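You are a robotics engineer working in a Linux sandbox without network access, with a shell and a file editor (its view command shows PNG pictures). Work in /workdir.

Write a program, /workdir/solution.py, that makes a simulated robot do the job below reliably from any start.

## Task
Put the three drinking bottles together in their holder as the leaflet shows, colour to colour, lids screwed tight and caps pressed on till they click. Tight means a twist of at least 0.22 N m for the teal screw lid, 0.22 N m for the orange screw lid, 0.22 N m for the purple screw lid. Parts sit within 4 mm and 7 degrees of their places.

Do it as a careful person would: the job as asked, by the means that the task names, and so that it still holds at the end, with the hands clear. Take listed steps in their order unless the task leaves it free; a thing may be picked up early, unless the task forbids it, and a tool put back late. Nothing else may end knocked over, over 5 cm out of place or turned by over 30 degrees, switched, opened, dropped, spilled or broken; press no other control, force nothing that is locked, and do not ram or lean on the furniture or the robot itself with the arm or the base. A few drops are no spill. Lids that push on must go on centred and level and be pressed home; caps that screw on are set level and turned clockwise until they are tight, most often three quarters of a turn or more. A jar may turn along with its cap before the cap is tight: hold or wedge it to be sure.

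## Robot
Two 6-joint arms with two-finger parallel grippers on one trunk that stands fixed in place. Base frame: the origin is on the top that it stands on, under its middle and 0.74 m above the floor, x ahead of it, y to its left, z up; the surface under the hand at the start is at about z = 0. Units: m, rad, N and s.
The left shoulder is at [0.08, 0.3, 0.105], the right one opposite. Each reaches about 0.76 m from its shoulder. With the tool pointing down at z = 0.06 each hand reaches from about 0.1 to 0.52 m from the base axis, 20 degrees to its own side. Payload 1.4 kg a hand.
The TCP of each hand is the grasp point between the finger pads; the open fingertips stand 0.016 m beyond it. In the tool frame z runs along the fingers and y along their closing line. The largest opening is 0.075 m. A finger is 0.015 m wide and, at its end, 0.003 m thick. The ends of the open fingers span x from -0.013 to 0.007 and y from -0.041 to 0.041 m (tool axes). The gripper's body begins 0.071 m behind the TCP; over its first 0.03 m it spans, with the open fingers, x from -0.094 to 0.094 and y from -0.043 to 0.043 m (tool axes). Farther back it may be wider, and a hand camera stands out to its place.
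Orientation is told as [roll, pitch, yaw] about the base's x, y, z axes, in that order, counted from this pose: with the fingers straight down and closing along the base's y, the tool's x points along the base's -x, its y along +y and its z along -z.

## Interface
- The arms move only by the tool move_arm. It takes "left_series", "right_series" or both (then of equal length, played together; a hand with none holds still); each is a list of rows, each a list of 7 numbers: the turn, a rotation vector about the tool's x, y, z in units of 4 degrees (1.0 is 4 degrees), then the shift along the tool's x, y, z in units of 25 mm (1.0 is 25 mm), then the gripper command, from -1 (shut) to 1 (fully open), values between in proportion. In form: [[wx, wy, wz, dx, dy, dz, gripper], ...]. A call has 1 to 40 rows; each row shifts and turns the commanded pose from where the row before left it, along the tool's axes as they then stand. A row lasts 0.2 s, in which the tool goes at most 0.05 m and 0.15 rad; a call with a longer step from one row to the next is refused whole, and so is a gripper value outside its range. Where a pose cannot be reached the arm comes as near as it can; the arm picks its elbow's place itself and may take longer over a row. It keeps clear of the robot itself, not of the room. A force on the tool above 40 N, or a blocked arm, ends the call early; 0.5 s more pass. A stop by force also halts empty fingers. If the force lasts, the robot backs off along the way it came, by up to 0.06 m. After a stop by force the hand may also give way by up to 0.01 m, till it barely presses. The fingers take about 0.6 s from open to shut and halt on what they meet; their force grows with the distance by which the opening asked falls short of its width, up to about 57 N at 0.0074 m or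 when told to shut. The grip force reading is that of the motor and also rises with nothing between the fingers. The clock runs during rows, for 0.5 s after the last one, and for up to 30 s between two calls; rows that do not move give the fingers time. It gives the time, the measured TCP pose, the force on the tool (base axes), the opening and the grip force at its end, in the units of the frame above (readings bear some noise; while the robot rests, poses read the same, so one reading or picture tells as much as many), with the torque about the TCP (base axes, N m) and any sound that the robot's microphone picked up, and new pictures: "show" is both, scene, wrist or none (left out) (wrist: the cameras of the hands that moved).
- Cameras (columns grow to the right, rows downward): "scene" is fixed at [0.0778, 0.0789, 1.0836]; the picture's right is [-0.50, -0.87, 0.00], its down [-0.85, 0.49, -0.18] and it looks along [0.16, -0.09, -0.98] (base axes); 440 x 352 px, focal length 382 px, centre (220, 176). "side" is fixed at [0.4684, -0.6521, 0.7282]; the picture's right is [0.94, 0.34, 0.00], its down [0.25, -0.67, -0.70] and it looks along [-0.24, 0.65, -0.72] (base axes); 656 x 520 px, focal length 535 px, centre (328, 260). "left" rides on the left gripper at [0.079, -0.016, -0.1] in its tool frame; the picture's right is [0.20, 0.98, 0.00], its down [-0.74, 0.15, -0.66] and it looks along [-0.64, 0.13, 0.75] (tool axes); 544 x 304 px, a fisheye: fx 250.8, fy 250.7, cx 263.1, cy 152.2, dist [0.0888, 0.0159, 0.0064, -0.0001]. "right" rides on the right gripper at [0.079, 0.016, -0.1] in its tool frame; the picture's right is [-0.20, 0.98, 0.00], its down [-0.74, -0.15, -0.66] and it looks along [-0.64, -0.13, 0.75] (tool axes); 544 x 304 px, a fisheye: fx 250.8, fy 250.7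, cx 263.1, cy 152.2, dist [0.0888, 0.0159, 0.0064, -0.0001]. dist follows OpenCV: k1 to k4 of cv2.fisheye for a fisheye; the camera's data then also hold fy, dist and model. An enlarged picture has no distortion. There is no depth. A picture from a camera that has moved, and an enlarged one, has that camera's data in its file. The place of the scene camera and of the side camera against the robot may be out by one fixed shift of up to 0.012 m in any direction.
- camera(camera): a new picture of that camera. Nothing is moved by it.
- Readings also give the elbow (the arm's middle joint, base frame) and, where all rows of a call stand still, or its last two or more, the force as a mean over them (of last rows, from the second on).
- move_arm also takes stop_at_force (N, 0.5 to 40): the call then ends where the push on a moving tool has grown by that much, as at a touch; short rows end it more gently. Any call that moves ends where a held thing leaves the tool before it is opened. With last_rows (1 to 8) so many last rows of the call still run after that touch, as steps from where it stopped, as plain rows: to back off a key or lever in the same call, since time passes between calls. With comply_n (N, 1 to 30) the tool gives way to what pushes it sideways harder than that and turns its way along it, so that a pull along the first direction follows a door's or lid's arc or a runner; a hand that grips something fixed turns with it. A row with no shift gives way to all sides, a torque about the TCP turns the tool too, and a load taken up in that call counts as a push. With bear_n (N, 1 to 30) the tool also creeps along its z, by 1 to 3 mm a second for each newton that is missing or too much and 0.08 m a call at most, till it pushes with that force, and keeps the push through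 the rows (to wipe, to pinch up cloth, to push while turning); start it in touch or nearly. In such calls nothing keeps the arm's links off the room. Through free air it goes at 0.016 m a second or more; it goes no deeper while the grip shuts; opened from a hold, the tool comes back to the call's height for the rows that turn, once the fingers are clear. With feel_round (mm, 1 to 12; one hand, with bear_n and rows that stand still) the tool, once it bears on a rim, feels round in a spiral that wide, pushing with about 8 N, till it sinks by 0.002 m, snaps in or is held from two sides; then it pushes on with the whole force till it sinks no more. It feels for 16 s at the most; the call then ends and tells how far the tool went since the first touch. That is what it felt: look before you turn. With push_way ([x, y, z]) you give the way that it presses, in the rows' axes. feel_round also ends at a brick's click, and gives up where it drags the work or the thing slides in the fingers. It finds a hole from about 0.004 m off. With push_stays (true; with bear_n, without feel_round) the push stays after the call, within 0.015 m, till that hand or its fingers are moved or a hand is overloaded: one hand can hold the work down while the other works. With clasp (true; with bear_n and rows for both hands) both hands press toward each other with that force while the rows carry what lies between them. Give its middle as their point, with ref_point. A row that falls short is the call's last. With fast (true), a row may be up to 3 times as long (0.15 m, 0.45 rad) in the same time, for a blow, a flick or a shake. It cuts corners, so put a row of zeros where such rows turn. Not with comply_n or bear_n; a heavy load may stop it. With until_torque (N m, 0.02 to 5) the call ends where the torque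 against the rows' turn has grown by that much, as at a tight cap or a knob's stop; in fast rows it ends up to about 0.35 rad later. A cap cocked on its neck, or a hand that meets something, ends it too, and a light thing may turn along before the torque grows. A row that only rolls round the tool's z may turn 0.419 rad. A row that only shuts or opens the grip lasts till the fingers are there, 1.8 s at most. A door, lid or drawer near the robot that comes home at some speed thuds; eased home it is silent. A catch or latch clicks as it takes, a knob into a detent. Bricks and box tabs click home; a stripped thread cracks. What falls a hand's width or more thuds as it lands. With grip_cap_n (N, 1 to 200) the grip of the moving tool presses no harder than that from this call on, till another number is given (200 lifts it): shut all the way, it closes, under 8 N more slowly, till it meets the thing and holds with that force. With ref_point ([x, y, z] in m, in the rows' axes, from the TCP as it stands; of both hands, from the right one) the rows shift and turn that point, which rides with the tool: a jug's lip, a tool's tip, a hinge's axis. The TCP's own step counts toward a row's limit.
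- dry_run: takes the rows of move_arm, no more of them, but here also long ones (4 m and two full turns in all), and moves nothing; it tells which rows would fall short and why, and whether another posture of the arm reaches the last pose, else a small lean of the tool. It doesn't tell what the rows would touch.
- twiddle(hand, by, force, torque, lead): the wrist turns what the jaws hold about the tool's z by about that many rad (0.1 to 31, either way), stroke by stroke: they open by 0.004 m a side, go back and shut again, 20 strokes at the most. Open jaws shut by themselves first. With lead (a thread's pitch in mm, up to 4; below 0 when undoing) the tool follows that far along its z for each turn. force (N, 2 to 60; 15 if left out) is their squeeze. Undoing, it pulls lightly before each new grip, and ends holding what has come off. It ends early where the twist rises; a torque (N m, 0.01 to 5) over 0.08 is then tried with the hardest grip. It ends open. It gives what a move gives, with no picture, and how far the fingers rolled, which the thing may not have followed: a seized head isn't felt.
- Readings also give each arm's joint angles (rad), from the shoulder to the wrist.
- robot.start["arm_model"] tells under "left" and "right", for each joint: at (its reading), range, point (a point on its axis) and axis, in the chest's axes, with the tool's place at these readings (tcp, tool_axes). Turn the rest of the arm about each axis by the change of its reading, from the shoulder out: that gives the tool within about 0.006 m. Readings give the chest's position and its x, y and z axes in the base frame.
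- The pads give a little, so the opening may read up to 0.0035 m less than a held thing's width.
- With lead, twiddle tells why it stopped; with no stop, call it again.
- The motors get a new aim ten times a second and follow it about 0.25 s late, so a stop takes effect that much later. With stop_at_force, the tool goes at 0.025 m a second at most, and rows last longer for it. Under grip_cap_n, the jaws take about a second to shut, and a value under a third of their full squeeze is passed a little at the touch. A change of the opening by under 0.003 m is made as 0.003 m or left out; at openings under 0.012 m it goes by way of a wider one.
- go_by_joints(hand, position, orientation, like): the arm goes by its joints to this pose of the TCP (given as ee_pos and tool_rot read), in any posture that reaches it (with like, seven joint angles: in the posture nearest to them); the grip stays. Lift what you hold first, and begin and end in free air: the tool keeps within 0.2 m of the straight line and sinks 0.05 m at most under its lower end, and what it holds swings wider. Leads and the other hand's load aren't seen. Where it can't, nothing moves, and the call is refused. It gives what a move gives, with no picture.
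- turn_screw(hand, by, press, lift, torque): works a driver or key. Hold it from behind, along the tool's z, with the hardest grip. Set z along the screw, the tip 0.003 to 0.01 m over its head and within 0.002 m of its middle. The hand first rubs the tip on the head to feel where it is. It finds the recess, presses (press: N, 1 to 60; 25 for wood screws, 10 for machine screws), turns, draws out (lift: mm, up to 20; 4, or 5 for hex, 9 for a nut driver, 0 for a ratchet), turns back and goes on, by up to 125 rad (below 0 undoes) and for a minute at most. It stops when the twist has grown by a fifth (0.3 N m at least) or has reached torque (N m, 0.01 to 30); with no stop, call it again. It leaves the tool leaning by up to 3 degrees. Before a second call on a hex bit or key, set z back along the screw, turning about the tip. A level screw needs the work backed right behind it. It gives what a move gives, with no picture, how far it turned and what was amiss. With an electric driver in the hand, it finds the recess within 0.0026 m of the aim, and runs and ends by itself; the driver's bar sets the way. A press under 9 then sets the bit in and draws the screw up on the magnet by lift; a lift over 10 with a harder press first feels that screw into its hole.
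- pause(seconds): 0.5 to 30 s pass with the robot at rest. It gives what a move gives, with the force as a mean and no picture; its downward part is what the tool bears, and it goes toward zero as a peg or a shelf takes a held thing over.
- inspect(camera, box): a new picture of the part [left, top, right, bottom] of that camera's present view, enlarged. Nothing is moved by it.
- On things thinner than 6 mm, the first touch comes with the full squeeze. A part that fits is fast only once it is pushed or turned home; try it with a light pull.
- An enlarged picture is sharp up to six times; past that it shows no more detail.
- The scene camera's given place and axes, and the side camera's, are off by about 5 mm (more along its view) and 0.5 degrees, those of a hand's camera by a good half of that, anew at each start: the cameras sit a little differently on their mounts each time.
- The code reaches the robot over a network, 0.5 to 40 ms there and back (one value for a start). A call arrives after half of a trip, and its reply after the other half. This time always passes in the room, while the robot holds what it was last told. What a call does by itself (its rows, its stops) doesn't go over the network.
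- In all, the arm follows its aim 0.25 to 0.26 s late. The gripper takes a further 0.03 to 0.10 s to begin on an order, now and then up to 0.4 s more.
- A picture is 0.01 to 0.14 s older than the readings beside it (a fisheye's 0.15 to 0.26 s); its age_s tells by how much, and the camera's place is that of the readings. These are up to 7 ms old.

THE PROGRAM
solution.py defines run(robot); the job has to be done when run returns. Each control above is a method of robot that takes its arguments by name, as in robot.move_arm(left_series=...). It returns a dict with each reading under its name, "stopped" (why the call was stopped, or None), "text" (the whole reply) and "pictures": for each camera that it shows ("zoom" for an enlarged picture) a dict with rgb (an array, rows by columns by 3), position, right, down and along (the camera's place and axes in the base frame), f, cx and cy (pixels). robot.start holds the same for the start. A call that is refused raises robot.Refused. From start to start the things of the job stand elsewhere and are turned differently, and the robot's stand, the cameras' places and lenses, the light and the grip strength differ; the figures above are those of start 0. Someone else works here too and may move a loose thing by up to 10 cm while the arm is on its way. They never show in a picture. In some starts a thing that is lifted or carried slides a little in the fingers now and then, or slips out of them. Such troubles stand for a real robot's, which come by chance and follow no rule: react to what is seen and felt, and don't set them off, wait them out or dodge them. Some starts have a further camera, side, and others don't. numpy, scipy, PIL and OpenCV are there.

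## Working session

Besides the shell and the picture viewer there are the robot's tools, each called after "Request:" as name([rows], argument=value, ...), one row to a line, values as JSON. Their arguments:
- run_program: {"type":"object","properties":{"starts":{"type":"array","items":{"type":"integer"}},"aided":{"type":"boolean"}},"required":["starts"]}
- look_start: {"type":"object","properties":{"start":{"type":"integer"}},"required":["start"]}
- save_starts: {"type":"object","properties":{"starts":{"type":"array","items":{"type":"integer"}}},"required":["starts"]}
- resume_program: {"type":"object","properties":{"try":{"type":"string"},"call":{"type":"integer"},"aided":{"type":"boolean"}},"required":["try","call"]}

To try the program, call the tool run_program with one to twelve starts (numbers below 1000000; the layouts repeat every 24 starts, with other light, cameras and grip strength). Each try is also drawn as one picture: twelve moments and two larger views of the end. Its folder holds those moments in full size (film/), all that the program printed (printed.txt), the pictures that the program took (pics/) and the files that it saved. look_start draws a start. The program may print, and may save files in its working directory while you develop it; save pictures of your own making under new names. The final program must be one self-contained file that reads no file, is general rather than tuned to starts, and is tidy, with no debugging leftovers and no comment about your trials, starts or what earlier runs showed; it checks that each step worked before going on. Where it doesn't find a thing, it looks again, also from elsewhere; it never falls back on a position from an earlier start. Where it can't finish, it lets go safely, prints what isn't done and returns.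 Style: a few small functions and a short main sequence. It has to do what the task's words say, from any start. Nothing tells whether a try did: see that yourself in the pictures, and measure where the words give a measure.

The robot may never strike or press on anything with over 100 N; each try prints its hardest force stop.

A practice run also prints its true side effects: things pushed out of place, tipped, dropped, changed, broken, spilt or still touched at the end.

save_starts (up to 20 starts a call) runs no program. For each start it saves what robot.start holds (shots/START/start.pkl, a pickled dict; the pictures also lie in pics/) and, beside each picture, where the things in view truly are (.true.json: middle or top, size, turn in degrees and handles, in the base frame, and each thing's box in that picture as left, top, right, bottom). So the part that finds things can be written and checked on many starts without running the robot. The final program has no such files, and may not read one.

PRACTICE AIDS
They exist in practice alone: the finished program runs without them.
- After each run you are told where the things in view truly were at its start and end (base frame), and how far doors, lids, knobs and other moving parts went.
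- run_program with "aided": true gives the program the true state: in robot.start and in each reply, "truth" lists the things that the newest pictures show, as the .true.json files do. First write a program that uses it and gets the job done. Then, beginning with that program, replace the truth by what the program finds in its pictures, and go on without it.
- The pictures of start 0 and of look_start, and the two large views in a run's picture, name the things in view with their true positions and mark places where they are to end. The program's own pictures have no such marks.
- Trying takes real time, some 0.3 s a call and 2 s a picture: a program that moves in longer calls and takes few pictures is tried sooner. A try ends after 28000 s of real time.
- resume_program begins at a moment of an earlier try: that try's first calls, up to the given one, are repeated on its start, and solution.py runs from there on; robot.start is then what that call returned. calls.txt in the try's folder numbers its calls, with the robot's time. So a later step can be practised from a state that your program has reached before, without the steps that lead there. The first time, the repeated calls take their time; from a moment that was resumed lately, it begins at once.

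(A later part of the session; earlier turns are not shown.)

```bash
cd /workdir; cat src/p4_vision.py
```

```text
# ---------------------------------------------------------------------------------------------- seeing

PAINTS = {"teal": ((160, 0.25, 0.04), (200, 1, 9)), "orange": ((5, 0.5, 0.06), (31, 1, 9)),
          "purple": ((250, 0.22, 0.04), (300, 1, 9)), "wood": ((20, 0.18, 0.2), (45, 0.6, 9)),
          "white": ((0, 0, 0.45), (360, 0.25, 9)), "dark": ((0, 0, 0), (360, 0.6, 0.6))}


def contrast(a, b):
    """Product of two colour differences, in which hue counts more than brightness."""
    grey_a, grey_b = a.mean(-1), b.mean(-1)
    return 3 * (a * b).sum(-1) - 8 * grey_a * grey_b


class View:
    """A picture, the camera frame that took it, and the arms as they stood."""

    def __init__(self, world, picture, camera, offset):
        self.world, self.camera, self.offset = world, camera, offset
        self.rgb, self.lens = picture["rgb"], picture.get("dist")
        self.focal = np.array([picture["f"], picture.get("fy", picture["f"])])
        self.centre = np.array([picture["cx"], picture["cy"]]) - 0.5
        self.size = np.array(self.rgb.shape[1::-1])
        self.image = cv2.GaussianBlur(self.rgb.astype(np.float32), (0, 0), 0.7)
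        self.refresh()

    def refresh(self):
        self.pose = self.camera.pose() @ self.offset
        self.eye, self.inverse = self.pose[:3, 3], inv(self.pose)
        balls = np.vstack([np.c_[arm.balls(arm.q, arm.width)] for arm in self.world.arms] + [POSTS])
        self.balls = balls[norm(balls[:, :3] - self.eye, axis=1) > 0.055]
        self.doubt = self.camera.jacobian() @ self.world.belief.P @ self.camera.jacobian().T

    def own_covariance(self, T):
        """The camera's share in the doubt about where a thing at pose T will show."""
        return adjoint(inv(T)) @ self.doubt @ adjoint(inv(T)).T

    def pixels(self, points):
        ahead = carry(self.inverse, points)
        if self.lens is None:
            return ahead[..., :2] / np.maximum(ahead[..., 2:], MM) * self.focal + self.centre
        off = angle_between(ahead, Z)[..., None]
        return unit(ahead[..., :2]) * off * np.polyval([*self.lens[::-1], 1], off ** 2) * self.focal + self.centre

    def pixel_size(self, point):
        return norm(point - self.eye) / self.focal[0]

    def shows(self, points, but=None):
        """Which points lie in the picture with nothing known in front of them."""
        pixels = self.pixels(points)
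        seen = np.all((pixels > 3) & (pixels < self.size - 4), axis=1)
        seen[seen] = in_sight(self.world, self.eye, points[seen], self.balls, but)
        return seen

    def outline(self, thing, T, spacing):
        """The thing's edges at pose T: their points, pixels, normals and groups, and which of them show."""
        points, directions, groups = thing.shape.edges(carry(inv(T), self.eye[None])[0], spacing)
        pixels = self.pixels(carry(T, points))
        along = unit(self.pixels(carry(T, points + directions * 1e-4)) - pixels)
        return points, pixels, along[:, ::-1] * [1, -1], groups, self.shows(carry(T, points), thing)

    def marks(self, thing, T):
        """For each of the thing's paints, the pixels at which it should show."""
        eye = carry(inv(T), self.eye[None])[0]
        for paint, marks in thing.shape.marks.items():
            marks = carry(T, marks[~thing.shape.hides(marks, eye)])
            marks = marks[self.shows(marks, thing)]
            if len(marks) > 3:
                yield paint or thing.paint, self.pixels(marks)

    def sample(self, layer, pixels):
        at = pixels.astype(np.float32).reshape(len(pixels), -1, 2)
        values = cv2.remap(layer, at[..., 0], at[..., 1], cv2.INTER_LINEAR, borderMode=cv2.BORDER_REPLICATE)
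        return values.reshape(pixels.shape[:-1] + layer.shape[2:])

    def paints(self):
        _, saturation, value = cv2.split(cv2.cvtColor(self.image[::4, ::4].copy(), cv2.COLOR_RGB2HSV))
        pale = saturation <= max(0.4, np.percentile(saturation, 20))
        white = np.median(self.image[::4, ::4][pale & (value >= np.percentile(value[pale], 75))], 0)
        hsv = cv2.cvtColor(self.image / (white + 1), cv2.COLOR_RGB2HSV)
        return {name: cv2.inRange(hsv, *limits) for name, limits in PAINTS.items()}

    def grain(self):
        """Edge strength, and its direction as cosine and sine of the doubled angle."""
        dx, dy = (cv2.Sobel(self.image, -1, *order) / (4 * self.image.mean(-1, keepdims=True) + 100)
                  for order in ((1, 0), (0, 1)))
        xx, xy, yy = contrast(dx, dx), contrast(dx, dy), contrast(dy, dy)
        return np.array([xx + yy, xx - yy, 2 * xy]) / (xx + yy + 0.012)

    def nearest_edges(self, pixels, normals, sigma):
        """For each pixel, how far along its normal the likeliest edge lies, and how clear that is."""
        offsets = np.arange(-int(2 * sigma) - 2, int(2 * sigma) + 2.1, 0.5)
        line = pixels[:, None] + normals[:, None] * offsets[:, None]
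        colours = sum(self.sample(self.image, line + k * normals[:, None, ::-1] * [1, -1]) for k in (-1, 0, 1)) / 3
        change, offsets = colours[:, 4:] - colours[:, :-4], offsets[2:-2]
        slope = np.sqrt(np.maximum(contrast(change, change), 1e-6))
        relative = slope / ((colours[:, 4:] + colours[:, :-4]).mean(-1) / 2 + 25)
        clear = relative ** 2 / (relative ** 2 + 0.07 ** 2) * np.sqrt(slope / slope.max(1, keepdims=True))
        before, here, after = slope[:, :-2], slope[:, 1:-1], slope[:, 2:]
        clear, offsets = clear[:, 1:-1] * (here >= before) * (here > after), offsets[1:-1]
        best = np.arange(len(pixels)), (clear * np.exp(-0.5 * (offsets / sigma) ** 2)).argmax(1)
        vertex = 0.25 * (before - after)[best] / np.minimum((before + after - 2 * here)[best], -1e-6)
        return offsets[best[1]] + np.clip(vertex, -0.5, 0.5), clear[best]


def in_sight(world, eye, points, balls, but=None):
    """Which points neither the arms, the shelf nor a known thing hide from the eye."""
    things = [thing for thing in world.obstacles() if thing is not but]
    bounds = np.vstack([*((*thing.middle(), thing.shape.reach) for thing in things), balls + [0, 0, 0, 1.5 * MM]])
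    along = unit(points - eye) @ (bounds[:, :3] - eye).T
    passes = ((bounds[:, :3] - eye) ** 2).sum(1) - along ** 2 < bounds[:, 3] ** 2
    seen = ~(passes & (along > 0) & (along < norm(points - eye, axis=1)[:, None]))[:, len(things):].any(1)
    if eye[2] > world.shelf[2]:
        seen &= np.cross(world.shelf - eye, points - eye)[:, 1] > 0
    for thing, near in zip(things, passes.T):
        near = near & seen
        if near.any():
            T = inv(thing.pose())
            seen[near] = ~thing.shape.hides(carry(T, points[near]), carry(T, eye[None])[0])
    return seen


class Fit:
    """A thing's outline fitted to a picture, starting near a pose whose covariance is given."""

    def __init__(self, view, thing, start, covariance, step):
        self.thing, self.start, self.step, self.quality, self.surprise = thing, start, step, 0, np.inf
        size = view.pixel_size(carry(start, thing.shape.middle[None])[0])
        finest = max(1, 0.3 * MM / size)
        prior = inv(covariance + np.diag(spread(0.2, 0.2) ** 2))
        for sigma in finest * np.array([4, 3, 2.2, 1.6, 1.2, 1, 1]):
            self.pose = stepped(start, self.step)
            spacing = max(3 * size, thing.shape.reach / 60, MM)
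            points, pixels, normals, groups, seen = view.outline(thing, self.pose, spacing)
            self.share = seen.mean()
            if seen.sum() < 20:
                return
            points, pixels, normals, groups = points[seen], pixels[seen], normals[seen], groups[seen]
            moved = view.pixels(carry(self.pose, points + 1e-5 * np.eye(3)[:, None])) - pixels
            J = (moved * normals).sum(-1).T * 1e5
            J = np.c_[J, np.cross(points, J)]
            gaps, clear = view.nearest_edges(pixels, normals, sigma)
            gaps, members = gaps + J @ self.step, groups[:, None] == np.unique(groups)
            for k in range(4):
                weights = clear / (1 + ((gaps - J @ self.step) / (sigma * (0.7 if k else 2))) ** 2) ** 2
                weights /= (0.7 * sigma) ** 2
                shared = (J * weights[:, None]).T @ members
                bias = shared / (weights @ members + (0.3 * finest) ** -2)
                self.information = (J * weights[:, None]).T @ J - bias @ shared.T
                self.pull = J.T @ (weights * gaps) - bias @ ((weights * gaps) @ members)
                self.step = solve(self.information + prior, self.pull)
        self.pose, self.surprise = stepped(start, self.step), np.sqrt(self.step @ prior @ self.step)
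        self.edges = np.mean(clear * np.exp(-0.5 * ((gaps - J @ self.step) / finest) ** 2))
        self.painted = min((view.sample(view.paints[paint], marks).mean() / 255
                            for paint, marks in view.marks(thing, self.pose)), default=0.6)
        self.quality = self.edges * min(1, 0.3 + self.painted) * len(gaps) / (len(gaps) + 5)
        if thing.kind == "basket":
            self.quality = self.edges * len(gaps) / (len(gaps) + 5) * slotted(view, thing, self.pose)


def slotted(view, basket, T):
    """A factor for a basket's fit: over 1 if the 18 slots show in its wall, under 1 if they do not."""
    eye = carry(inv(T), view.eye[None])[0]
    height, angle = grid((0.025, 0.031, 0.045, 0.051), np.arange(-55, 56, 2.5) * DEG + np.arctan2(eye[1], eye[0])).T
    wall = 0.0203 * radial(angle) + height[:, None] * Z
    seen = ~basket.shape.hides(wall, eye) & view.shows(carry(T, wall), basket)
    if seen.mean() < 0.25:
        return 0.85
    before, here, after = (np.log(view.sample(view.image, view.pixels(carry(T @ spin(Z, turn), wall[seen]))).mean(1) + 10)
                           for turn in (-10 * DEG, 0, 10 * DEG))
    ripple = np.clip(here - (before + after) / 2, -0.3, 0.3)
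    return 0.5 + abs(np.mean(ripple * np.exp(18j * angle[seen]))) / np.sqrt(np.mean(ripple ** 2) / 2 + 0.012 ** 2)


def slide_over(view, thing, start, covariance, layers):
    """Slide the thing's outline over the picture; for its best places, the score, the step there and the pixel."""
    middle = thing.shape.middle
    size = view.pixel_size(carry(start, middle[None])[0])
    _, pixels, normals, _, seen = view.outline(thing, start, max(3 * size, thing.shape.reach / 14))
    if seen.sum() < 10:
        return []
    centre, *nudged = view.pixels(carry(stepped(start, np.vstack([np.zeros(6), 1e-5 * np.eye(6)])), middle[None]))
    H = (np.vstack(nudged) - centre).T * 1e5
    scatter = H @ covariance @ H.T + 4 * np.eye(2)
    stride = max(1, int(0.8 * MM / size))
    span = np.minimum(3 * np.sqrt(np.diag(scatter)) / stride, 90).astype(int)
    x, y = normals[seen].T / np.sqrt(seen.sum() + 0.3 * (~seen).sum())
    probes = [("cosine", pixels[seen], x * x - y * y), ("sine", pixels[seen], 2 * x * y)]
    probes += [(paint, marks, np.full(len(marks), 0.3 / len(marks) / len(thing.shape.marks)))
               for paint, marks in view.marks(thing, start)]
    score, window = np.zeros(2 * span[::-1] + 1, np.float32), (2 * span + 1).tolist()
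    for name, places, weights in probes:
        layer = layers(name, stride)
        for place, weight in zip(((places + 0.5) / stride - 0.5).tolist(), weights.tolist()):
            cv2.scaleAdd(cv2.getRectSubPix(layer, window, place), weight, score, score)
    shifts = grid(*(np.arange(-n, n + 1) * stride for n in span))
    score = score.T - 0.004 * (shifts @ inv(scatter) * shifts).sum(1).reshape(window)
    peaks = np.flatnonzero((score == cv2.dilate(score, np.ones((5, 5), np.uint8))) & (score > 0.2))
    return [(score.flat[k], covariance @ H.T @ solve(scatter, shifts[k]), pixels[seen].mean(0) + shifts[k])
            for k in peaks[np.argsort(-score.flat[peaks])[:4]]]


def best_fits(view, thing, starts, count, elsewhere=0, unexplained=1):
    """Fits from the starts (poses with their covariances) that match best and, while none is good, some elsewhere."""
    @functools.cache
    def layers(name, stride):
        grain = {"cosine": view.grain[1], "sine": view.grain[2]}
        layer = grain[name] * stride ** 0.5 if name in grain else view.paints[name] / np.float32(255)
        layer = cv2.resize(layer * unexplained, None, fx=1 / stride, fy=1 / stride, interpolation=cv2.INTER_AREA)
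        return cv2.GaussianBlur(layer, (0, 0), 1.2)

    slid = sorted(((*peak, rank, start) for start in starts
                   for rank, peak in enumerate(slide_over(view, thing, *start, layers))), key=lambda s: -s[0])
    best = [(step, spot, start) for _, step, spot, rank, start in slid if rank == 0][:count]
    fits, spots = [Fit(view, thing, *start, step) for step, _, start in best], [spot for _, spot, _ in best]
    for _, step, spot, _, start in slid:
        apart = cdist([spot], spots).min() > max(3, 2 * MM / view.pixel_size(thing.middle()))
        if apart and len(fits) < len(best) + elsewhere and max(fit.quality for fit in fits) < 0.55:
            fits.append(Fit(view, thing, *start, step))
            spots.append(spot)
    return fits


def learn(view, thing, fit):
    """Update the belief by a fit; a poor one counts for less, and so does a distance told from few pixels."""
    slack = spread(0.15, 0.25) * (1 + 400 * max(0, 0.56 - fit.quality) ** 2)
    sight = carry(inv(fit.pose), view.eye[None])[0] - thing.shape.middle
    depth = np.r_[sight, 0, 0, 0] * view.pixel_size(thing.middle()) / thing.shape.reach
    soften = inv(np.eye(6) + fit.information @ (np.diag(slack ** 2) + np.outer(depth, depth)))
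    pull = fit.pull + fit.information @ (step_between(thing.pose(), fit.pose) - fit.step)
    view.world.belief.update(thing.jacobian_against(view.camera), soften @ fit.information, soften @ pull)
    view.refresh()


def refit(view, thing, share):
    """The best fit near where a thing is believed to be; it is also tried leaning, nearer and farther."""
    start, middle, H = thing.pose(), thing.shape.middle, thing.jacobian_against(view.camera)
    covariance, sight = H @ view.world.belief.P @ H.T, carry(inv(start), view.eye[None])[0] - middle
    nearer = np.r_[sight, np.cross(middle, sight)] / (sight @ sight) * thing.shape.reach / (1.2 * MM)
    ways = [covariance @ h / np.sqrt(h @ covariance @ h) for h in (nearer, *np.eye(6)[3:5] / (3 * DEG))
            if h @ covariance @ h > 1]
    steps = [np.zeros(6)] + [way * size for way in ways for size in (-2, -1, 1, 2)]
    fits = best_fits(view, thing, [(stepped(start, step), covariance) for step in steps], 1 + len(ways), 5)
    return max((f for f in fits if f.surprise < 6 and f.share > 0.6 * share), key=lambda f: f.quality, default=None)


def track(view, thing, least=0.35, jolts=(0,)):
    """Fit a known thing, weigh the trust in it and let the belief learn from it.

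    Returns the fit's quality: 0 if the thing is not where it should be, None if too little of it is in sight to tell.
    While the fit is not good, jolts of these sizes are supposed; one is kept if it makes the fit clearly better.
    """
    belief, size = view.world.belief, view.pixel_size(thing.middle())
    share = view.outline(thing, thing.pose(), thing.shape.reach / 10)[-1].mean()
    if share < (0.07 if thing.kind == "holder" else 0.15) or size > min(thing.shape.radius / 4, 2.5 * MM):
        return None
    best, quality, kept = None, 0, belief.P.copy()
    for jolt in jolts:
        if quality < 0.66:
            thing.jolt(jolt)
            fit = refit(view, thing, share)
            if fit and fit.quality > max(quality + 0.07, 0.54 * (jolt > 0)):
                best, quality, kept = fit, fit.quality, belief.P.copy()
    belief.P, evidence = kept, quality - (0.52 if thing.kind == "basket" else 0.45)
    thing.fit = best
    detail = 1 if evidence > 0 else min(1, thing.shape.radius / size / 20)
    thing.trust = min(thing.trust + evidence * detail * min(1, 1.5 * share), 0.45)
    if quality < least:
        return 0 if share > 0.4 else None
    learn(view, thing, best)
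    return quality


def resting_poses(thing, spot, upset):
    """Poses in which the thing may rest round a spot; upset ones lie on their side or stand on their head."""
    shape = thing.shape
    if thing.kind == "holder":
        turn, aside = grid(np.arange(-28, 29, 4) * DEG, (-0.07, 0, 0.07)).T
        return pose([*spot, 0]) @ spin(Z, turn) @ slide(Y, aside)
    leans = [(0, 0)]
    if thing.kind in ("lid", "cap"):
        leans += [(turn, 18 * DEG) for turn in around(6)]
    if thing.kind in ("bottle", "basket") or upset and thing.kind != "cup":
        leans += [(turn, np.pi / 2) for turn in around(48 if thing.kind == "straw" else 20)]
    if upset and thing.kind not in ("straw", "cup"):
        leans += [(0, np.pi)]
    turn, lean = np.array(leans).T
    middle = pose([*spot, 0]) @ slide(Z, resting_height(shape, np.cos(lean)))
    return middle @ spin(Z, turn) @ spin(Y, lean) @ pose(-shape.middle)


def resting_height(shape, upright):
    """Height of the middle of a round part at rest, half a board over the table; upright is its axis' z."""
    lowest = np.multiply.outer(np.sqrt(1 - np.minimum(upright ** 2, 1)), shape.corners[:, 0]) \
        - np.multiply.outer(upright, shape.corners[:, 1] - shape.height / 2)
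    return 4 * MM + lowest.max(-1)


def unexplained_part(view):
    """A mask of the pixels that neither the arms nor a known thing cover."""
    mask = np.ones(view.size[::-1], np.uint8)
    for thing in view.world.things:
        if thing.found and thing.paint != "dark" and isinstance(thing.shape, Turned):
            pixels = view.pixels(thing.hull())
            hull = cv2.convexHull(np.clip(pixels, -3000, 3000).astype(np.int32))
            cv2.polylines(cv2.fillConvexPoly(mask, hull, 0), [hull], True, 0, 3 + int(8 * MM / view.pixel_size(thing.middle())))
    for *centre, radius in view.balls[carry(view.inverse, view.balls[:, :3])[:, 2] > 0.05]:
        size = (radius + 0.012 * norm(centre - view.eye)) / view.pixel_size(centre)
        cv2.circle(mask, np.clip(view.pixels(np.array([centre]))[0], -3000, 3000).astype(int), int(size), 0, -1)
    return mask.astype(np.float32)


def likely_spots(view, thing, unexplained, count):
    """Places on the table where unexplained edges and the thing's colour come together."""
    low, high = view.world.table
    xs, ys = (np.arange(a, b, 5 * MM) for a, b in zip(low, high))
    paint = cv2.dilate(view.paints[thing.paint], np.ones((5, 5), np.uint8)) / np.float32(255)
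    busy = cv2.GaussianBlur(paint * (view.grain[0] + 0.3 * bool(thing.colour)) * unexplained, (0, 0), 2)
    heights = {"straw": (0.06, 0.08, 0.1, 0.12, 0.14), "bottle": (0.03, 0.06),
               "basket": (0.03, 0.06)}.get(thing.kind, (0.03,))
    cells = grid(xs, ys, heights)
    heat = view.sample(busy, view.pixels(cells).reshape(len(xs), -1, 2)).ravel()
    heat[heat > 0.05] *= view.shows(cells[heat > 0.05])
    heat, cells = heat.reshape(-1, len(heights)).mean(1), grid(xs, ys)
    width = min(thing.shape.reach, 1.5 * thing.shape.radius) / 0.01
    heat = cv2.GaussianBlur(heat.reshape(len(xs), -1), (0, 0), width, borderType=cv2.BORDER_CONSTANT)
    peaks = np.flatnonzero((heat == cv2.dilate(heat, np.ones((7, 7), np.uint8))) & (heat > 0.03))
    return cells[peaks[np.argsort(-heat.ravel()[peaks])][:count]]


def resting_covariance(thing, T):
    """How far a thing at rest may be from one of its resting poses, in its own axes."""
    wander = min(7 + thing.shape.reach * 100, 20)
    lean = 1.5 if thing.kind == "straw" or thing.shape.middle[2] > 0.02 and T[2, 2] > 0.9 else 6
    sigma = spread([wander, wander, 0.3], [0.2, 0.2, 3]) if thing.kind == "holder" else spread([wander, wander, 4], lean)
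    A = adjoint(inv(T) @ pose(carry(T, thing.shape.middle[None])[0]))
    return A * sigma ** 2 @ A.T


def fits_at_rest(view, thing, poses, count, unexplained):
    starts = [(T, resting_covariance(thing, T) + view.own_covariance(T)) for T in poses]
    return best_fits(view, thing, starts, count, unexplained=unexplained)


def search(view, things, upset=False):
    """Look for missing things in a picture; where several would fit one place, the best fit takes it."""
    if all(thing.found for thing in things):
        return
    unexplained, fits = unexplained_part(view), []
    for thing in {(thing.name, thing.shape): thing for thing in things if not thing.found}.values():
        for spot in likely_spots(view, thing, unexplained, 14 if thing.kind in ("basket", "straw", "cup") else 4):
            found = fits_at_rest(view, thing, resting_poses(thing, spot, upset), 3, unexplained)
            ends_swapped = [fit.pose @ slide(Z, 2 * thing.shape.middle[2]) @ DOWN for fit in found
                            if fit.quality > 0.35 and abs(fit.pose[2, 2]) < 0.5]
            fits += found + fits_at_rest(view, thing, ends_swapped, 1, unexplained)
    view.fits = fits
    for fit in sorted((f for f in fits if f.quality > 0.35 and f.share > 0.35), key=lambda f: -f.quality * f.share ** 0.3):
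        thing = next((t for t in things if (t.name, t.shape) == (fit.thing.name, fit.thing.shape) and not t.found), None)
        T = set_down(fit, view.eye)
        if thing and has_room(view, thing, T, unexplained):
            thing.reset(T, spread(0, 0))
            view.world.belief.P[thing.slot, thing.slot] = resting_covariance(thing, T)
            thing.trust, thing.looks = 0, 0
            thing.found = bool(track(view, thing, least=0.57 if thing.kind == "basket" else 0.5))
            unexplained = unexplained_part(view)


def set_down(fit, eye):
    """The fitted pose, slid along the line of sight till the thing rests on the table or a board."""
    middle, start = (carry(T, fit.thing.shape.middle[None])[0] for T in (fit.pose, fit.start))
    rest = resting_height(fit.thing.shape, fit.pose[2, 2]) if isinstance(fit.thing.shape, Turned) else start[2]
    return pose((middle - eye) * (rest - middle[2]) / (middle - eye)[2]) @ fit.pose


def has_room(view, thing, T, unexplained):
    """Whether a thing at T keeps out of the known ones, and out of their part of the picture."""
    _, pixels, _, _, seen = view.outline(thing, T, thing.shape.reach / 10)
    middle = carry(T, thing.shape.middle[None])
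    apart = np.all(cdist(middle, POSTS[:, :3]) > POSTS[:, 3] + 0.7 * thing.shape.radius) and all(
        other.shape.bulk(carry(inv(other.pose()), middle)) > 0.4 * thing.shape.radius
        for other in view.world.obstacles() if not other.rides_on(thing) and {other.kind, thing.kind} != {"basket", "cup"})
    return apart and seen.mean() > 0.35 and view.sample(unexplained, pixels[seen]).mean() > 0.5
```

```bash
cd /workdir; cat src/p5_plan.py src/p6_world.py src/p7_grasp.py
```

```text
# ---------------------------------------------------------------------------------------------- planning

PATH_MARGIN = 0.018


def gap_to_balls(centres, radii, balls, margin):
    points = centres.reshape(-1, 3)
    gap, near = np.ones(len(points)), cdist(points, balls[::4, :3]).min(1) < 0.22
    gap[near] = (cdist(points[near], balls[:, :3]) - balls[:, 3] - margin).min(1)
    return (gap.reshape(centres.shape[:-1]) - radii).min(-1)


def self_clearance(world, arm, q, centres, radii):
    """The gap that an arm's balls leave to the margins within which the robot refuses to near itself."""
    other, hand, sizes = world.other(arm), centres[..., 10:, :], radii[10:]
    folded = norm(hand[..., None, :] - centres[..., None, :3, :], axis=-1) - sizes[:, None] - radii[:3]
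    wrist_out = ((arm.frames(q)[5][..., :3, 3] - arm.foot) * radial(q[..., 0])).sum(-1)
    return np.min([gap_to_balls(centres, radii, POLE, 0.028 + 0.08 * POLE[:, 2]),
                   gap_to_balls(centres, radii, np.c_[other.balls(other.q, other.width)][::2], 0.038),
                   gap_to_balls(hand, sizes, ROUND_FEET, 0), folded.min((-2, -1)) - 0.006, wrist_out - 0.025], 0)


def clearance(world, arm, q, width, load=None, skip=(), sunk=None):
    """For each row of joint angles, the least gap between the arm with its load and all else.

    At a grasp the hand may come closer to the floor, and the fingertips may reach under it by sunk.
    """
    centres, radii = arm.balls(q, width, load)
    points = centres.reshape(-1, 3)
    gap = (world.walls - points[:, :2]).min(1)
    for thing in world.obstacles():
        if thing not in skip and not thing.rides_on(arm):
            near = np.flatnonzero(cdist(points, [thing.middle()])[:, 0] < thing.shape.reach + 0.07)
            gap[near] = np.minimum(gap[near], thing.shape.distance(carry(inv(thing.pose()), points[near])))
    above, own = centres[..., 2] - radii - world.floor, self_clearance(world, arm, q, centres, radii)
    if sunk is not None:
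        above = np.where(radii < 8 * MM, 4 * (above + sunk), 2 * above)
    return np.min([(gap.reshape(above.shape) - radii).min(-1), above[..., 5:].min(-1), np.maximum(own, own / 3)], 0)


def find_path(world, arm, goal):
    """The shortest free way in joint space, through a net of raised, folded and random postures."""
    ends, random = np.array([arm.q, goal]), world.random
    gaps = functools.partial(clearance, world, arm, width=arm.width, load=arm.carried())
    end_gaps, end_places = gaps(ends), arm.tool_at(ends)[:, :3, 3]

    def free(q):
        wanted = (end_gaps - 2 * MM + 0.2 * cdist(arm.tool_at(q)[:, :3, 3], end_places)).min(1)
        return gaps(q) >= np.minimum(wanted, PATH_MARGIN)

    @functools.cache
    def clear(a, b):
        return free(arm.sweep(points[a], points[b], 0.012)).all()

    rise = np.linspace(0, 1, 40)[1:, None]
    raised = ends[:, None] - 0.7 * rise ** 0.7 * np.eye(6)[1] + 0.45 * rise * random.normal(size=(2, 39, 6))
    between = ends[0] + random.random((60, 1)) * (ends[1] - ends[0])
    folded = between + random.random((60, 1)) * (arm.parked - between) * [0, 1, 1, 1, 1, 1]
    points = np.clip(np.vstack([*raised, folded, between + 0.6 * random.normal(size=(60, 6))]), LOWEST, HIGHEST)
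    points = np.vstack([ends, points[free(points)]])
    lengths = cdist(points, points) + 0.15
    for _ in range(400):
        costs, onward = dijkstra(lengths, indices=1, return_predecessors=True)
        if np.isinf(costs[0]):
            break
        route = [0]
        while route[-1] != 1:
            route.append(onward[route[-1]])
        legs = list(zip(route, route[1:]))
        blocked = next((leg for leg in legs if not clear(*leg)), None)
        if not blocked:
            return np.vstack([arm.sweep(points[a], points[b], 0.04) for a, b in legs])
        lengths[blocked] = lengths[blocked[::-1]] = np.inf
        lengths[list(blocked)] += 0.05
    raise Trouble(f"no free way for the {arm.name} arm")


def travel(world, arm, goal):
    stopped = norm(goal - arm.q) > 0.03 and arm.follow(find_path(world, arm, goal), rest=2)
    if stopped:
        raise Trouble(f"the {arm.name} arm did not get there: {stopped}")


# ---------------------------------------------------------------------------------------------- the world

BOARD, OVER_ALL = 0.008, 0.17
SURE, LOST = 0.28, -0.05


class World:
    """The robot and all that is known of the table."""

    def __init__(self, robot):
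        self.robot, self.belief, self.random = robot, Belief(), np.random.default_rng(0)
        self.arms = [Arm(self.belief, robot, name) for name in ("left", "right")]
        self.scene = Frame(self.belief, frame_of(robot.start["pictures"]["scene"]), spread(8, 0.5))
        self.holder, self.fixtures = Thing(self.belief, "holder"), []
        self.parts = {kind: [Thing(self.belief, kind, None if kind in ("basket", "straw") else colour)
                             for colour in COLOURS] for kind in SEATS}
        self.places, before = {}, [None] * len(COLOURS)
        for kind, seat in SEATS.items():
            seats = self.parts.get(seat.on, [self.holder] * len(COLOURS))
            self.places[kind] = before = [Place(kind, *each) for each in zip(COLOURS, seats, before)]
        self.needed = [self.holder, *itertools.chain(*self.parts.values())]
        self.things = self.needed + [Thing(self.belief, "cup") for _ in COLOURS]
        self.table = np.array([[-0.04, -0.7], [0.72, 0.85]])
        self.floor, self.walls, self.shelf, self.upset = OVER_ALL, np.array([0.5, 0.5]), np.array([1, 0, 2]), False

    def other(self, arm):
        return self.arms[arm is self.arms[0]]

    def obstacles(self):
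        return [thing for thing in self.things if thing.found] + self.fixtures

    def overview(self):
        """The scene camera's picture, put together from nine enlarged ones."""
        first = self.robot.start["pictures"]["scene"]
        height, width = first["rgb"].shape[:2]
        tiles = [[self.robot.inspect(camera="scene", box=[j * width / 3, i * height / 3, (j + 1) * width / 3,
                                                          (i + 1) * height / 3])["pictures"]["zoom"]["rgb"]
                  for j in range(3)] for i in range(3)]
        rgb = np.vstack([np.hstack([cv2.resize(tile, (width, height)) for tile in row]) for row in tiles])
        return View(self, {"rgb": rgb, **{k: 3 * first[k] for k in ("f", "cx", "cy")}}, self.scene, pose())

    def wide_view(self, arm):
        picture = self.robot.camera(camera=arm.name)["pictures"][arm.name]
        return View(self, picture, arm.camera, inv(arm.reading @ arm.mount) @ frame_of(picture))

    def close_view(self, arm, points):
        """A picture enlarged round some points, from a hand's camera or, with no arm, from the scene camera."""
        name, camera = (arm.name, arm.camera) if arm else ("scene", self.scene)
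        whole = View(self, self.robot.start["pictures"][name], camera, pose())
        pixels = np.clip(whole.pixels(points), 0, whole.size)
        half = np.clip(np.ptp(pixels, axis=0).max() / 2 + 15, 45, 150) * np.ones(2) if arm else whole.size / 12
        middle = np.clip((pixels.max(0) + pixels.min(0)) / 2, half, whole.size - half)
        picture = self.robot.inspect(camera=name, box=np.r_[middle - half, middle + half].tolist())["pictures"]["zoom"]
        return View(self, picture, camera, inv(arm.reading @ arm.mount) @ frame_of(picture) if arm else pose())

    def follow_things(self, view, first=()):
        """Track the known things in a picture, and return how well each of them shows."""
        rest = sorted((t for t in self.things if t not in first), key=lambda t: t.paint in ("white", "dark"))
        return {t: track(view, t, jolts=(0, 3, 7) if t in first else (0,)) for t in [*first, *rest] if t.found}

    def drop_doubtful(self):
        for thing in self.things:
            thing.found = thing.found and (thing.trust > LOST or thing.parent is not None)

    def take_in(self, view):
        """Track the known things in a picture and search it for the missing ones."""
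        self.follow_things(view)
        self.drop_doubtful()
        if not all(thing.found for thing in self.needed):
            search(view, [self.holder])
            self.mark_out()
            for paint in (*COLOURS, "white", "dark"):
                search(view, [thing for thing in self.things if thing.paint == paint], self.upset)

    def look_closely(self, arm, thing):
        """How well a thing shows in a close view from a hand's camera or, with no arm, from the scene camera."""
        return self.follow_things(self.close_view(arm, thing.hull()), [thing]).get(thing)

    def look_at(self, arm, things, points):
        """How well things show in close views: to the hand's camera or, out of its sight, to the scene camera."""
        near = self.follow_things(self.close_view(arm, points), things)
        far = self.follow_things(self.close_view(None, points), [t for t in things if not near.get(t)])
        return {t: (far if near.get(t) is None else near).get(t) or 0 for t in things}

    def look_round(self, arm, part):
        """Search the hand's whole picture for a part that is not where it was; its old place stays in doubt."""
        before, part.found = part.local, part.parent is not None
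        self.take_in(self.wide_view(arm))
        if part.parent or not part.found:
            part.local, part.found = before, True
            part.doubt()

    def lose(self, part):
        """Forget where a part is; it may have fallen, lie in any way and have nudged others."""
        part.attach(None)
        part.found, self.upset = False, True
        self.jolt_loose(5)

    def jolt_loose(self, size):
        for thing in self.things:
            if not thing.parent:
                thing.jolt(size)

    def mark_out(self):
        """The workplace is laid out round the holder: the table, the walls, the shelf's edge and the fixtures."""
        if self.holder.found and not self.fixtures:
            x, y, _ = self.holder.middle()
            self.table = np.array([[-0.04, y - 0.57], [x + 0.38, y + 0.6]])
            self.walls, self.shelf = np.array([x + 0.39, y + 0.6]), np.array([x + 0.155, 0, 0.81])
            for kind, T in (("leaflet", pose([x + 0.284, y, 0.126]) @ spin(Y, -59.6 * DEG)),
                            ("next bench", pose([x + 0.05, y - 0.76, 0])),
                            ("next job", pose([x + 0.01, y - 0.83, 0]))):
                self.fixtures.append(Thing(self.belief, kind))
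                self.fixtures[-1].local = T


def locate_cameras(world):
    """Find where each hand's camera sits on its mount, by the outline of the open fingers."""
    fingers = Thing(world.belief, "fingers")
    for arm in world.arms:
        fingers.reset(pose(), spread(0.2, 0.1), arm.tool)
        view = View(world, world.robot.start["pictures"][arm.name], arm.camera, pose())
        view.balls = POSTS
        track(view, fingers, least=0.5)


def park(world, *arms):
    for arm in arms:
        travel(world, arm, arm.parked)


def move_to_see(world, points, weights):
    """Bring the camera of either hand to where it sees most of these weighted points; returns that arm."""
    choices = []
    for arm in world.arms:
        q = world.random.uniform([-1.9, -0.8, 0.6, 0, -1.1, -1.6], [1.9, 1.3, 2.7, 1.45, 1.1, 1.6], (2500, 6))
        eyes = arm.tool_at(q) @ arm.mount
        q, eyes = (a[(eyes[:, 2, 2] < -0.35) & (eyes[:, 2, 3] > OVER_ALL + 0.04)] for a in (q, eyes))
        x, y, z = np.moveaxis(carry(inv(eyes), points), -1, 0)
        distance = np.sqrt(x * x + y * y + z * z)
        steep = eyes[:, 2, 3, None] / distance
        worth = weights * (np.abs(x) < 0.8 * z) * (np.abs(y + 0.25 * z) < 0.27 * z) \
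            * np.exp(-((distance - 0.3) / 0.25) ** 2 - ((steep - 0.75) / 0.25) ** 2)
        best = np.argsort(-worth.sum(1))[:40]
        other = world.other(arm)
        balls = np.vstack([POSTS, np.c_[other.balls(other.parked, WIDE)]])
        for k in best[clearance(world, arm, q[best], arm.width, arm.carried()) > 0.02][:12]:
            seen = in_sight(world, eyes[k, :3, 3], points, balls)
            choices.append((worth[k] @ seen * (1 - 0.04 * norm(q[k] - arm.q)), arm, q[k]))
    for _, arm, q in sorted(choices, key=lambda choice: -choice[0]):
        with contextlib.suppress(Trouble):
            park(world, world.other(arm))
            travel(world, arm, q)
            return arm
    raise Trouble("no place to look from")


def move_to_face(world, thing):
    return move_to_see(world, thing.middle()[None] + thing.shape.reach * Z, 1)


def examine(world, thing):
    """Look closely at a thing from above and, if doubt remains, with a hand's camera. True if it shows."""
    thing.looks += 1
    shown = world.look_closely(None, thing)
    if not shown or thing.trust < SURE:
        shown = world.look_closely(move_to_face(world, thing), thing) or shown
    world.drop_doubtful()
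    return bool(shown)


def survey(world):
    """Look, from above and then with the hands' cameras, until the place of every part is sure."""
    park(world, *world.arms)
    world.jolt_loose(1)
    world.floor, view = OVER_ALL, world.overview()
    world.take_in(view)
    world.bare = bare_table(view)
    cells = grid(*(np.arange(a, b, 0.02) for a, b in zip(*world.table)), [0.03])
    unseen = 1 - 0.8 * view.shows(cells)
    for _ in range(30):
        doubtful = [t for t in world.needed if t.found and t.trust < SURE and t.looks < 3 and not t.parent]
        if doubtful:
            if not examine(world, min(doubtful, key=lambda t: t.trust)):
                park(world, *world.arms)
                world.take_in(world.overview())
        elif not all(thing.found for thing in world.needed):
            view = world.wide_view(move_to_see(world, cells, unseen))
            world.take_in(view)
            unseen *= 1 - 0.8 * view.shows(cells) * (norm(cells - view.eye, axis=1) < 0.55)
        else:
            break
    park(world, *world.arms)
    world.floor = BOARD


def bare_table(view):
    """Points on the table, each with the radius within which the picture shows no board or other thing."""
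    xs, ys = (np.arange(a, b, 0.01) for a, b in zip(*view.world.table))
    cells = grid(xs, ys, [0])
    plain = view.shows(cells) & (view.sample(view.paints["white"], view.pixels(cells)) > 250)
    room = cv2.distanceTransform(np.pad(plain.reshape(len(xs), -1), 1).astype(np.uint8), cv2.DIST_L2, 5)
    return cells, 0.01 * room[1:-1, 1:-1].ravel()


# ---------------------------------------------------------------------------------------------- grasps

# For each part: the heights on its axis at which it may be held, best first; how far short of the axis
# the TCP may stay; and its least and most width there.
Hold = collections.namedtuple("Hold", "heights short least most")
HOLDS = {"bottle": Hold((0.078, 0.06, 0.04, 0.018, 0.107), (0, 0.007), 0.047, 0.058),
         "basket": Hold((0.066, 0.04), (0, 0.007), 0.0406, 0.0476),
         "lid": Hold((0.021, 0.028, 0.012), (0, 0.007), 0.057, 0.057),
         "straw": Hold((0.145, 0.137, 0.105, 0.06), (0, 0.007, 0.0115), 0.008, 0.014),
         "cap": Hold((0.023, 0.029, 0.013), (0, 0.007), 0.039, 0.039)}
SPINS = spin(Z, around(48))
STAND_OFF, LIFT = 0.06, 0.06
CAP_PUSH, LID_PUSH = 16, 34


def opening_for(part):
    return HOLDS[part.kind].most + 0.014


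def grips_on(arm, part):
    """Poses of the tool in the part's axes, with the fingers across it, and how much each is disliked."""
    hold = HOLDS[part.kind]
    rank, tilt, short = grid(range(len(hold.heights)), np.arange(-180, 180, 10) * DEG, hold.short).T
    grips = slide(Z, np.take(hold.heights, rank.astype(int))) @ spin(Y, np.pi - tilt) @ slide(Z, -short)
    hand = arm.links[-1][1]
    free = (part.shape.distance(carry(grips, hand[:, :3])) - hand[:, 3]).min(1) > 8 * MM
    return grips[free], (((tilt - 30 * DEG) / (60 * DEG)) ** 2 / 2 + 0.3 * rank ** 1.5 + 90 * short)[free]


def hold_costs(world, arm, part, T, grips, rise, force=0):
    """For each spin of the part at pose T and each grip, the cost of holding it there and above; inf if that fails."""
    tool = (T @ SPINS)[:, None] @ grips
    q = arm.joints_for(np.array([tool, tool @ slide(Z, -STAND_OFF), slide(Z, rise / 2) @ tool, slide(Z, rise) @ tool]))
    room, costs = slack(q).min(0), np.full(tool.shape[:2], np.inf)
    floor = np.clip(T[2, 3] + T[2, :3] @ part.shape.middle - resting_height(part.shape, T[2, 2]) + BOARD / 2, 0, BOARD)
    tips = tool[..., 2, 3] + 0.016 * tool[..., 2, 2] - np.abs(tool[..., 2, 1]) * opening_for(part) / 2
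    able = (room > 0.03) & (tips > floor) & (tool[..., 2, 2] < 0.2)
    if able.any():
        gaps = functools.partial(clearance, world, arm, skip=[part], sunk=BOARD - floor)
        gap, shut = gaps(q[:, able], opening_for(part)).min(0), gaps(q[0, able], HOLDS[part.kind].least)
        cramped = 4 * np.maximum(0, 1 - gap / 0.015) ** 2 + np.maximum(0, 3 - gap / MM) + (tips[able] < BOARD + 3 * MM)
        bent = np.abs(q[0, able, 4:]) @ [0.25, 0.1] + np.maximum(0, 1 - room[able] / 0.15) ** 2
        give = arm.give(q[0, able], force)
        costs[able] = np.where((np.minimum(gap, shut) > -2 * MM) & (give < 1), cramped + bent + give ** 2, np.inf)
    return costs


def seat_costs(world, part, place, arm, grips):
    """The same at a part's place, where the hand's camera or else the scene camera should see it go in."""
    seat, foot, eye = SEATS[part.kind], inv(grips @ arm.mount)[:, :3, 3], world.scene.pose()[:3, 3]
    costs = hold_costs(world, arm, part, place.pose(seat.leave), grips, seat.clear + 0.03 - seat.leave,
                       CAP_PUSH * (part.kind == "cap"))
    end_on = norm((grips @ arm.mount)[:, :2, 3], axis=1) < part.shape.radius + 0.012
    blind = end_on | (np.abs(np.arctan2(foot[:, 1], foot[:, 2])) > 0.55 + part.shape.radius / norm(foot, axis=1))
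    costs, blind = costs + 1.5 * end_on, blind & np.isfinite(costs)
    if blind.any():
        centres, radii = arm.balls(arm.joints_for(((place.pose(seat.fit) @ SPINS)[:, None] @ grips)[blind]), 0.02)
        rays = unit(carry(place.pose(seat.fit), 0.02 * radial(around(8))) - eye)
        beside = norm(centres - eye, axis=-1, keepdims=True) ** 2 - ((centres - eye) @ rays.T) ** 2
        costs[blind] += 3 * (beside < (radii[:, None] + 5 * MM) ** 2).any(1).mean(1)
    return costs


def table_costs(world, part, T, arm, grips):
    return hold_costs(world, arm, part, T, grips, LIFT)


Take = collections.namedtuple("Take", "cost arm grip")


def cheapest(choices, default=(np.inf, None, None)):
    return min(choices, key=lambda choice: choice[0], default=default)


def ways_to_take(world, part, T, asides=(0,)):
    """The costs and grips with which either arm can take a part from a pose; mishaps shuffle them.

    As long as all of them are cramped, the next shift of the hand along the fingers' closing line is tried.
    """
    ways = []
    for aside in asides:
        for arm in world.arms:
            grips, dislike = grips_on(arm, part)
            grips = grips @ slide(Y, aside)
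            costs = table_costs(world, part, T, arm, grips)
            costs += dislike + 2 * bool(aside) + min(part.mishaps, 3) * world.random.random(costs.shape[1:])
            able = np.isfinite(costs.min(0))
            if able.any():
                ways.append(Take(costs.min(0)[able], arm, (SPINS[costs.argmin(0)] @ grips)[able]))
        if any(way.cost.min() < 4 for way in ways):
            break
    return ways


def best_take(ways, end_costs):
    """The cheapest of these ways, given what an arm's grips cost at the other end."""
    totals = [way.cost + end_costs(way.arm, way.grip).min(0) for way in ways]
    return Take(*cheapest((total.min(), way.arm, way.grip[total.argmin()]) for way, total in zip(ways, totals)))


def stopovers(world, part):
    """Poses on the bare table in which a part may be put down, each with the fear that it rolls away."""
    (cells, room), random = world.bare, np.random.default_rng(part.mishaps)
    near = (cells[:, 0] > 0.1) & (cells[:, 0] < 0.5) & (np.abs(cells[:, 1]) < 0.5) & (room > 0.025)
    for cell in random.permutation(cells[near])[:400]:
        lean = random.choice({"basket": (0, 86), "straw": (90,)}.get(part.kind, (0, 90))) * DEG
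        T = pose(cell + (resting_height(part.shape, np.cos(lean)) - BOARD / 2) * Z) \
            @ spin(Z, random.uniform(0, 2 * np.pi)) @ spin(Y, lean) @ pose(-part.shape.middle)
        hull = carry(T, part.shape.hull()[:, :3])
        beneath = cdist(carry(T, np.outer((0, 0.5, 1), Z * part.shape.height))[:, :2], cells[:, :2]).argmin(1)
        if room[beneath].min() > 0.02 and all(t.shape.bulk(carry(inv(t.pose()), hull)).min() > 0.02
                                              for t in world.obstacles() if t is not part):
            yield T, (lean > 0) * (8 if part.kind in ("lid", "cap") else 2)


def plan_stopover(world, part, ways, place):
    """A stopover from which a part can go on to its place, if it has one: the cost, the first take and the pose."""
    best, tried = (np.inf, None, None), 0
    for T, fear in stopovers(world, part):
        take = best_take(ways, functools.partial(table_costs, world, part, T))
        cost = take.cost + fear
        if place and cost + 1 < best[0]:
            cost += best_take(ways_to_take(world, part, T), functools.partial(seat_costs, world, part, place)).cost
            best = cheapest([best, (cost, take, T)])
        elif not place:
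            best = cheapest([best, (cost, take, T)])
        tried += 1 + 4 * np.isfinite(best[0])
        if tried > 150:
            break
    return best


def plan_stroke(world, lid):
    """The arm, and the tool's poses in the bottle's axes, for the best clockwise stroke on a lid."""
    grips = slide(Z, SEATS["lid"].height + 0.026) @ spin(Y, np.pi - np.arange(0, 41, 5) * DEG)
    best = (0, None, None)
    for arm in world.arms:
        worth = np.maximum(1 - hold_costs(world, arm, lid, lid.parent.pose(), grips, 0, LID_PUSH) / 2.5, -100)
        runs = np.cumsum([np.roll(worth, k, 0) for k in range(26)], 0)
        length, first, grip = np.unravel_index(runs.argmax(), runs.shape)
        if length >= 3 and runs.max() > best[0]:
            best = runs.max(), arm, SPINS[first - np.arange(length + 1)] @ grips[grip]
    if best[1] is None:
        raise Trouble(f"no room to turn the {lid.name}")
    return best[1:]
```

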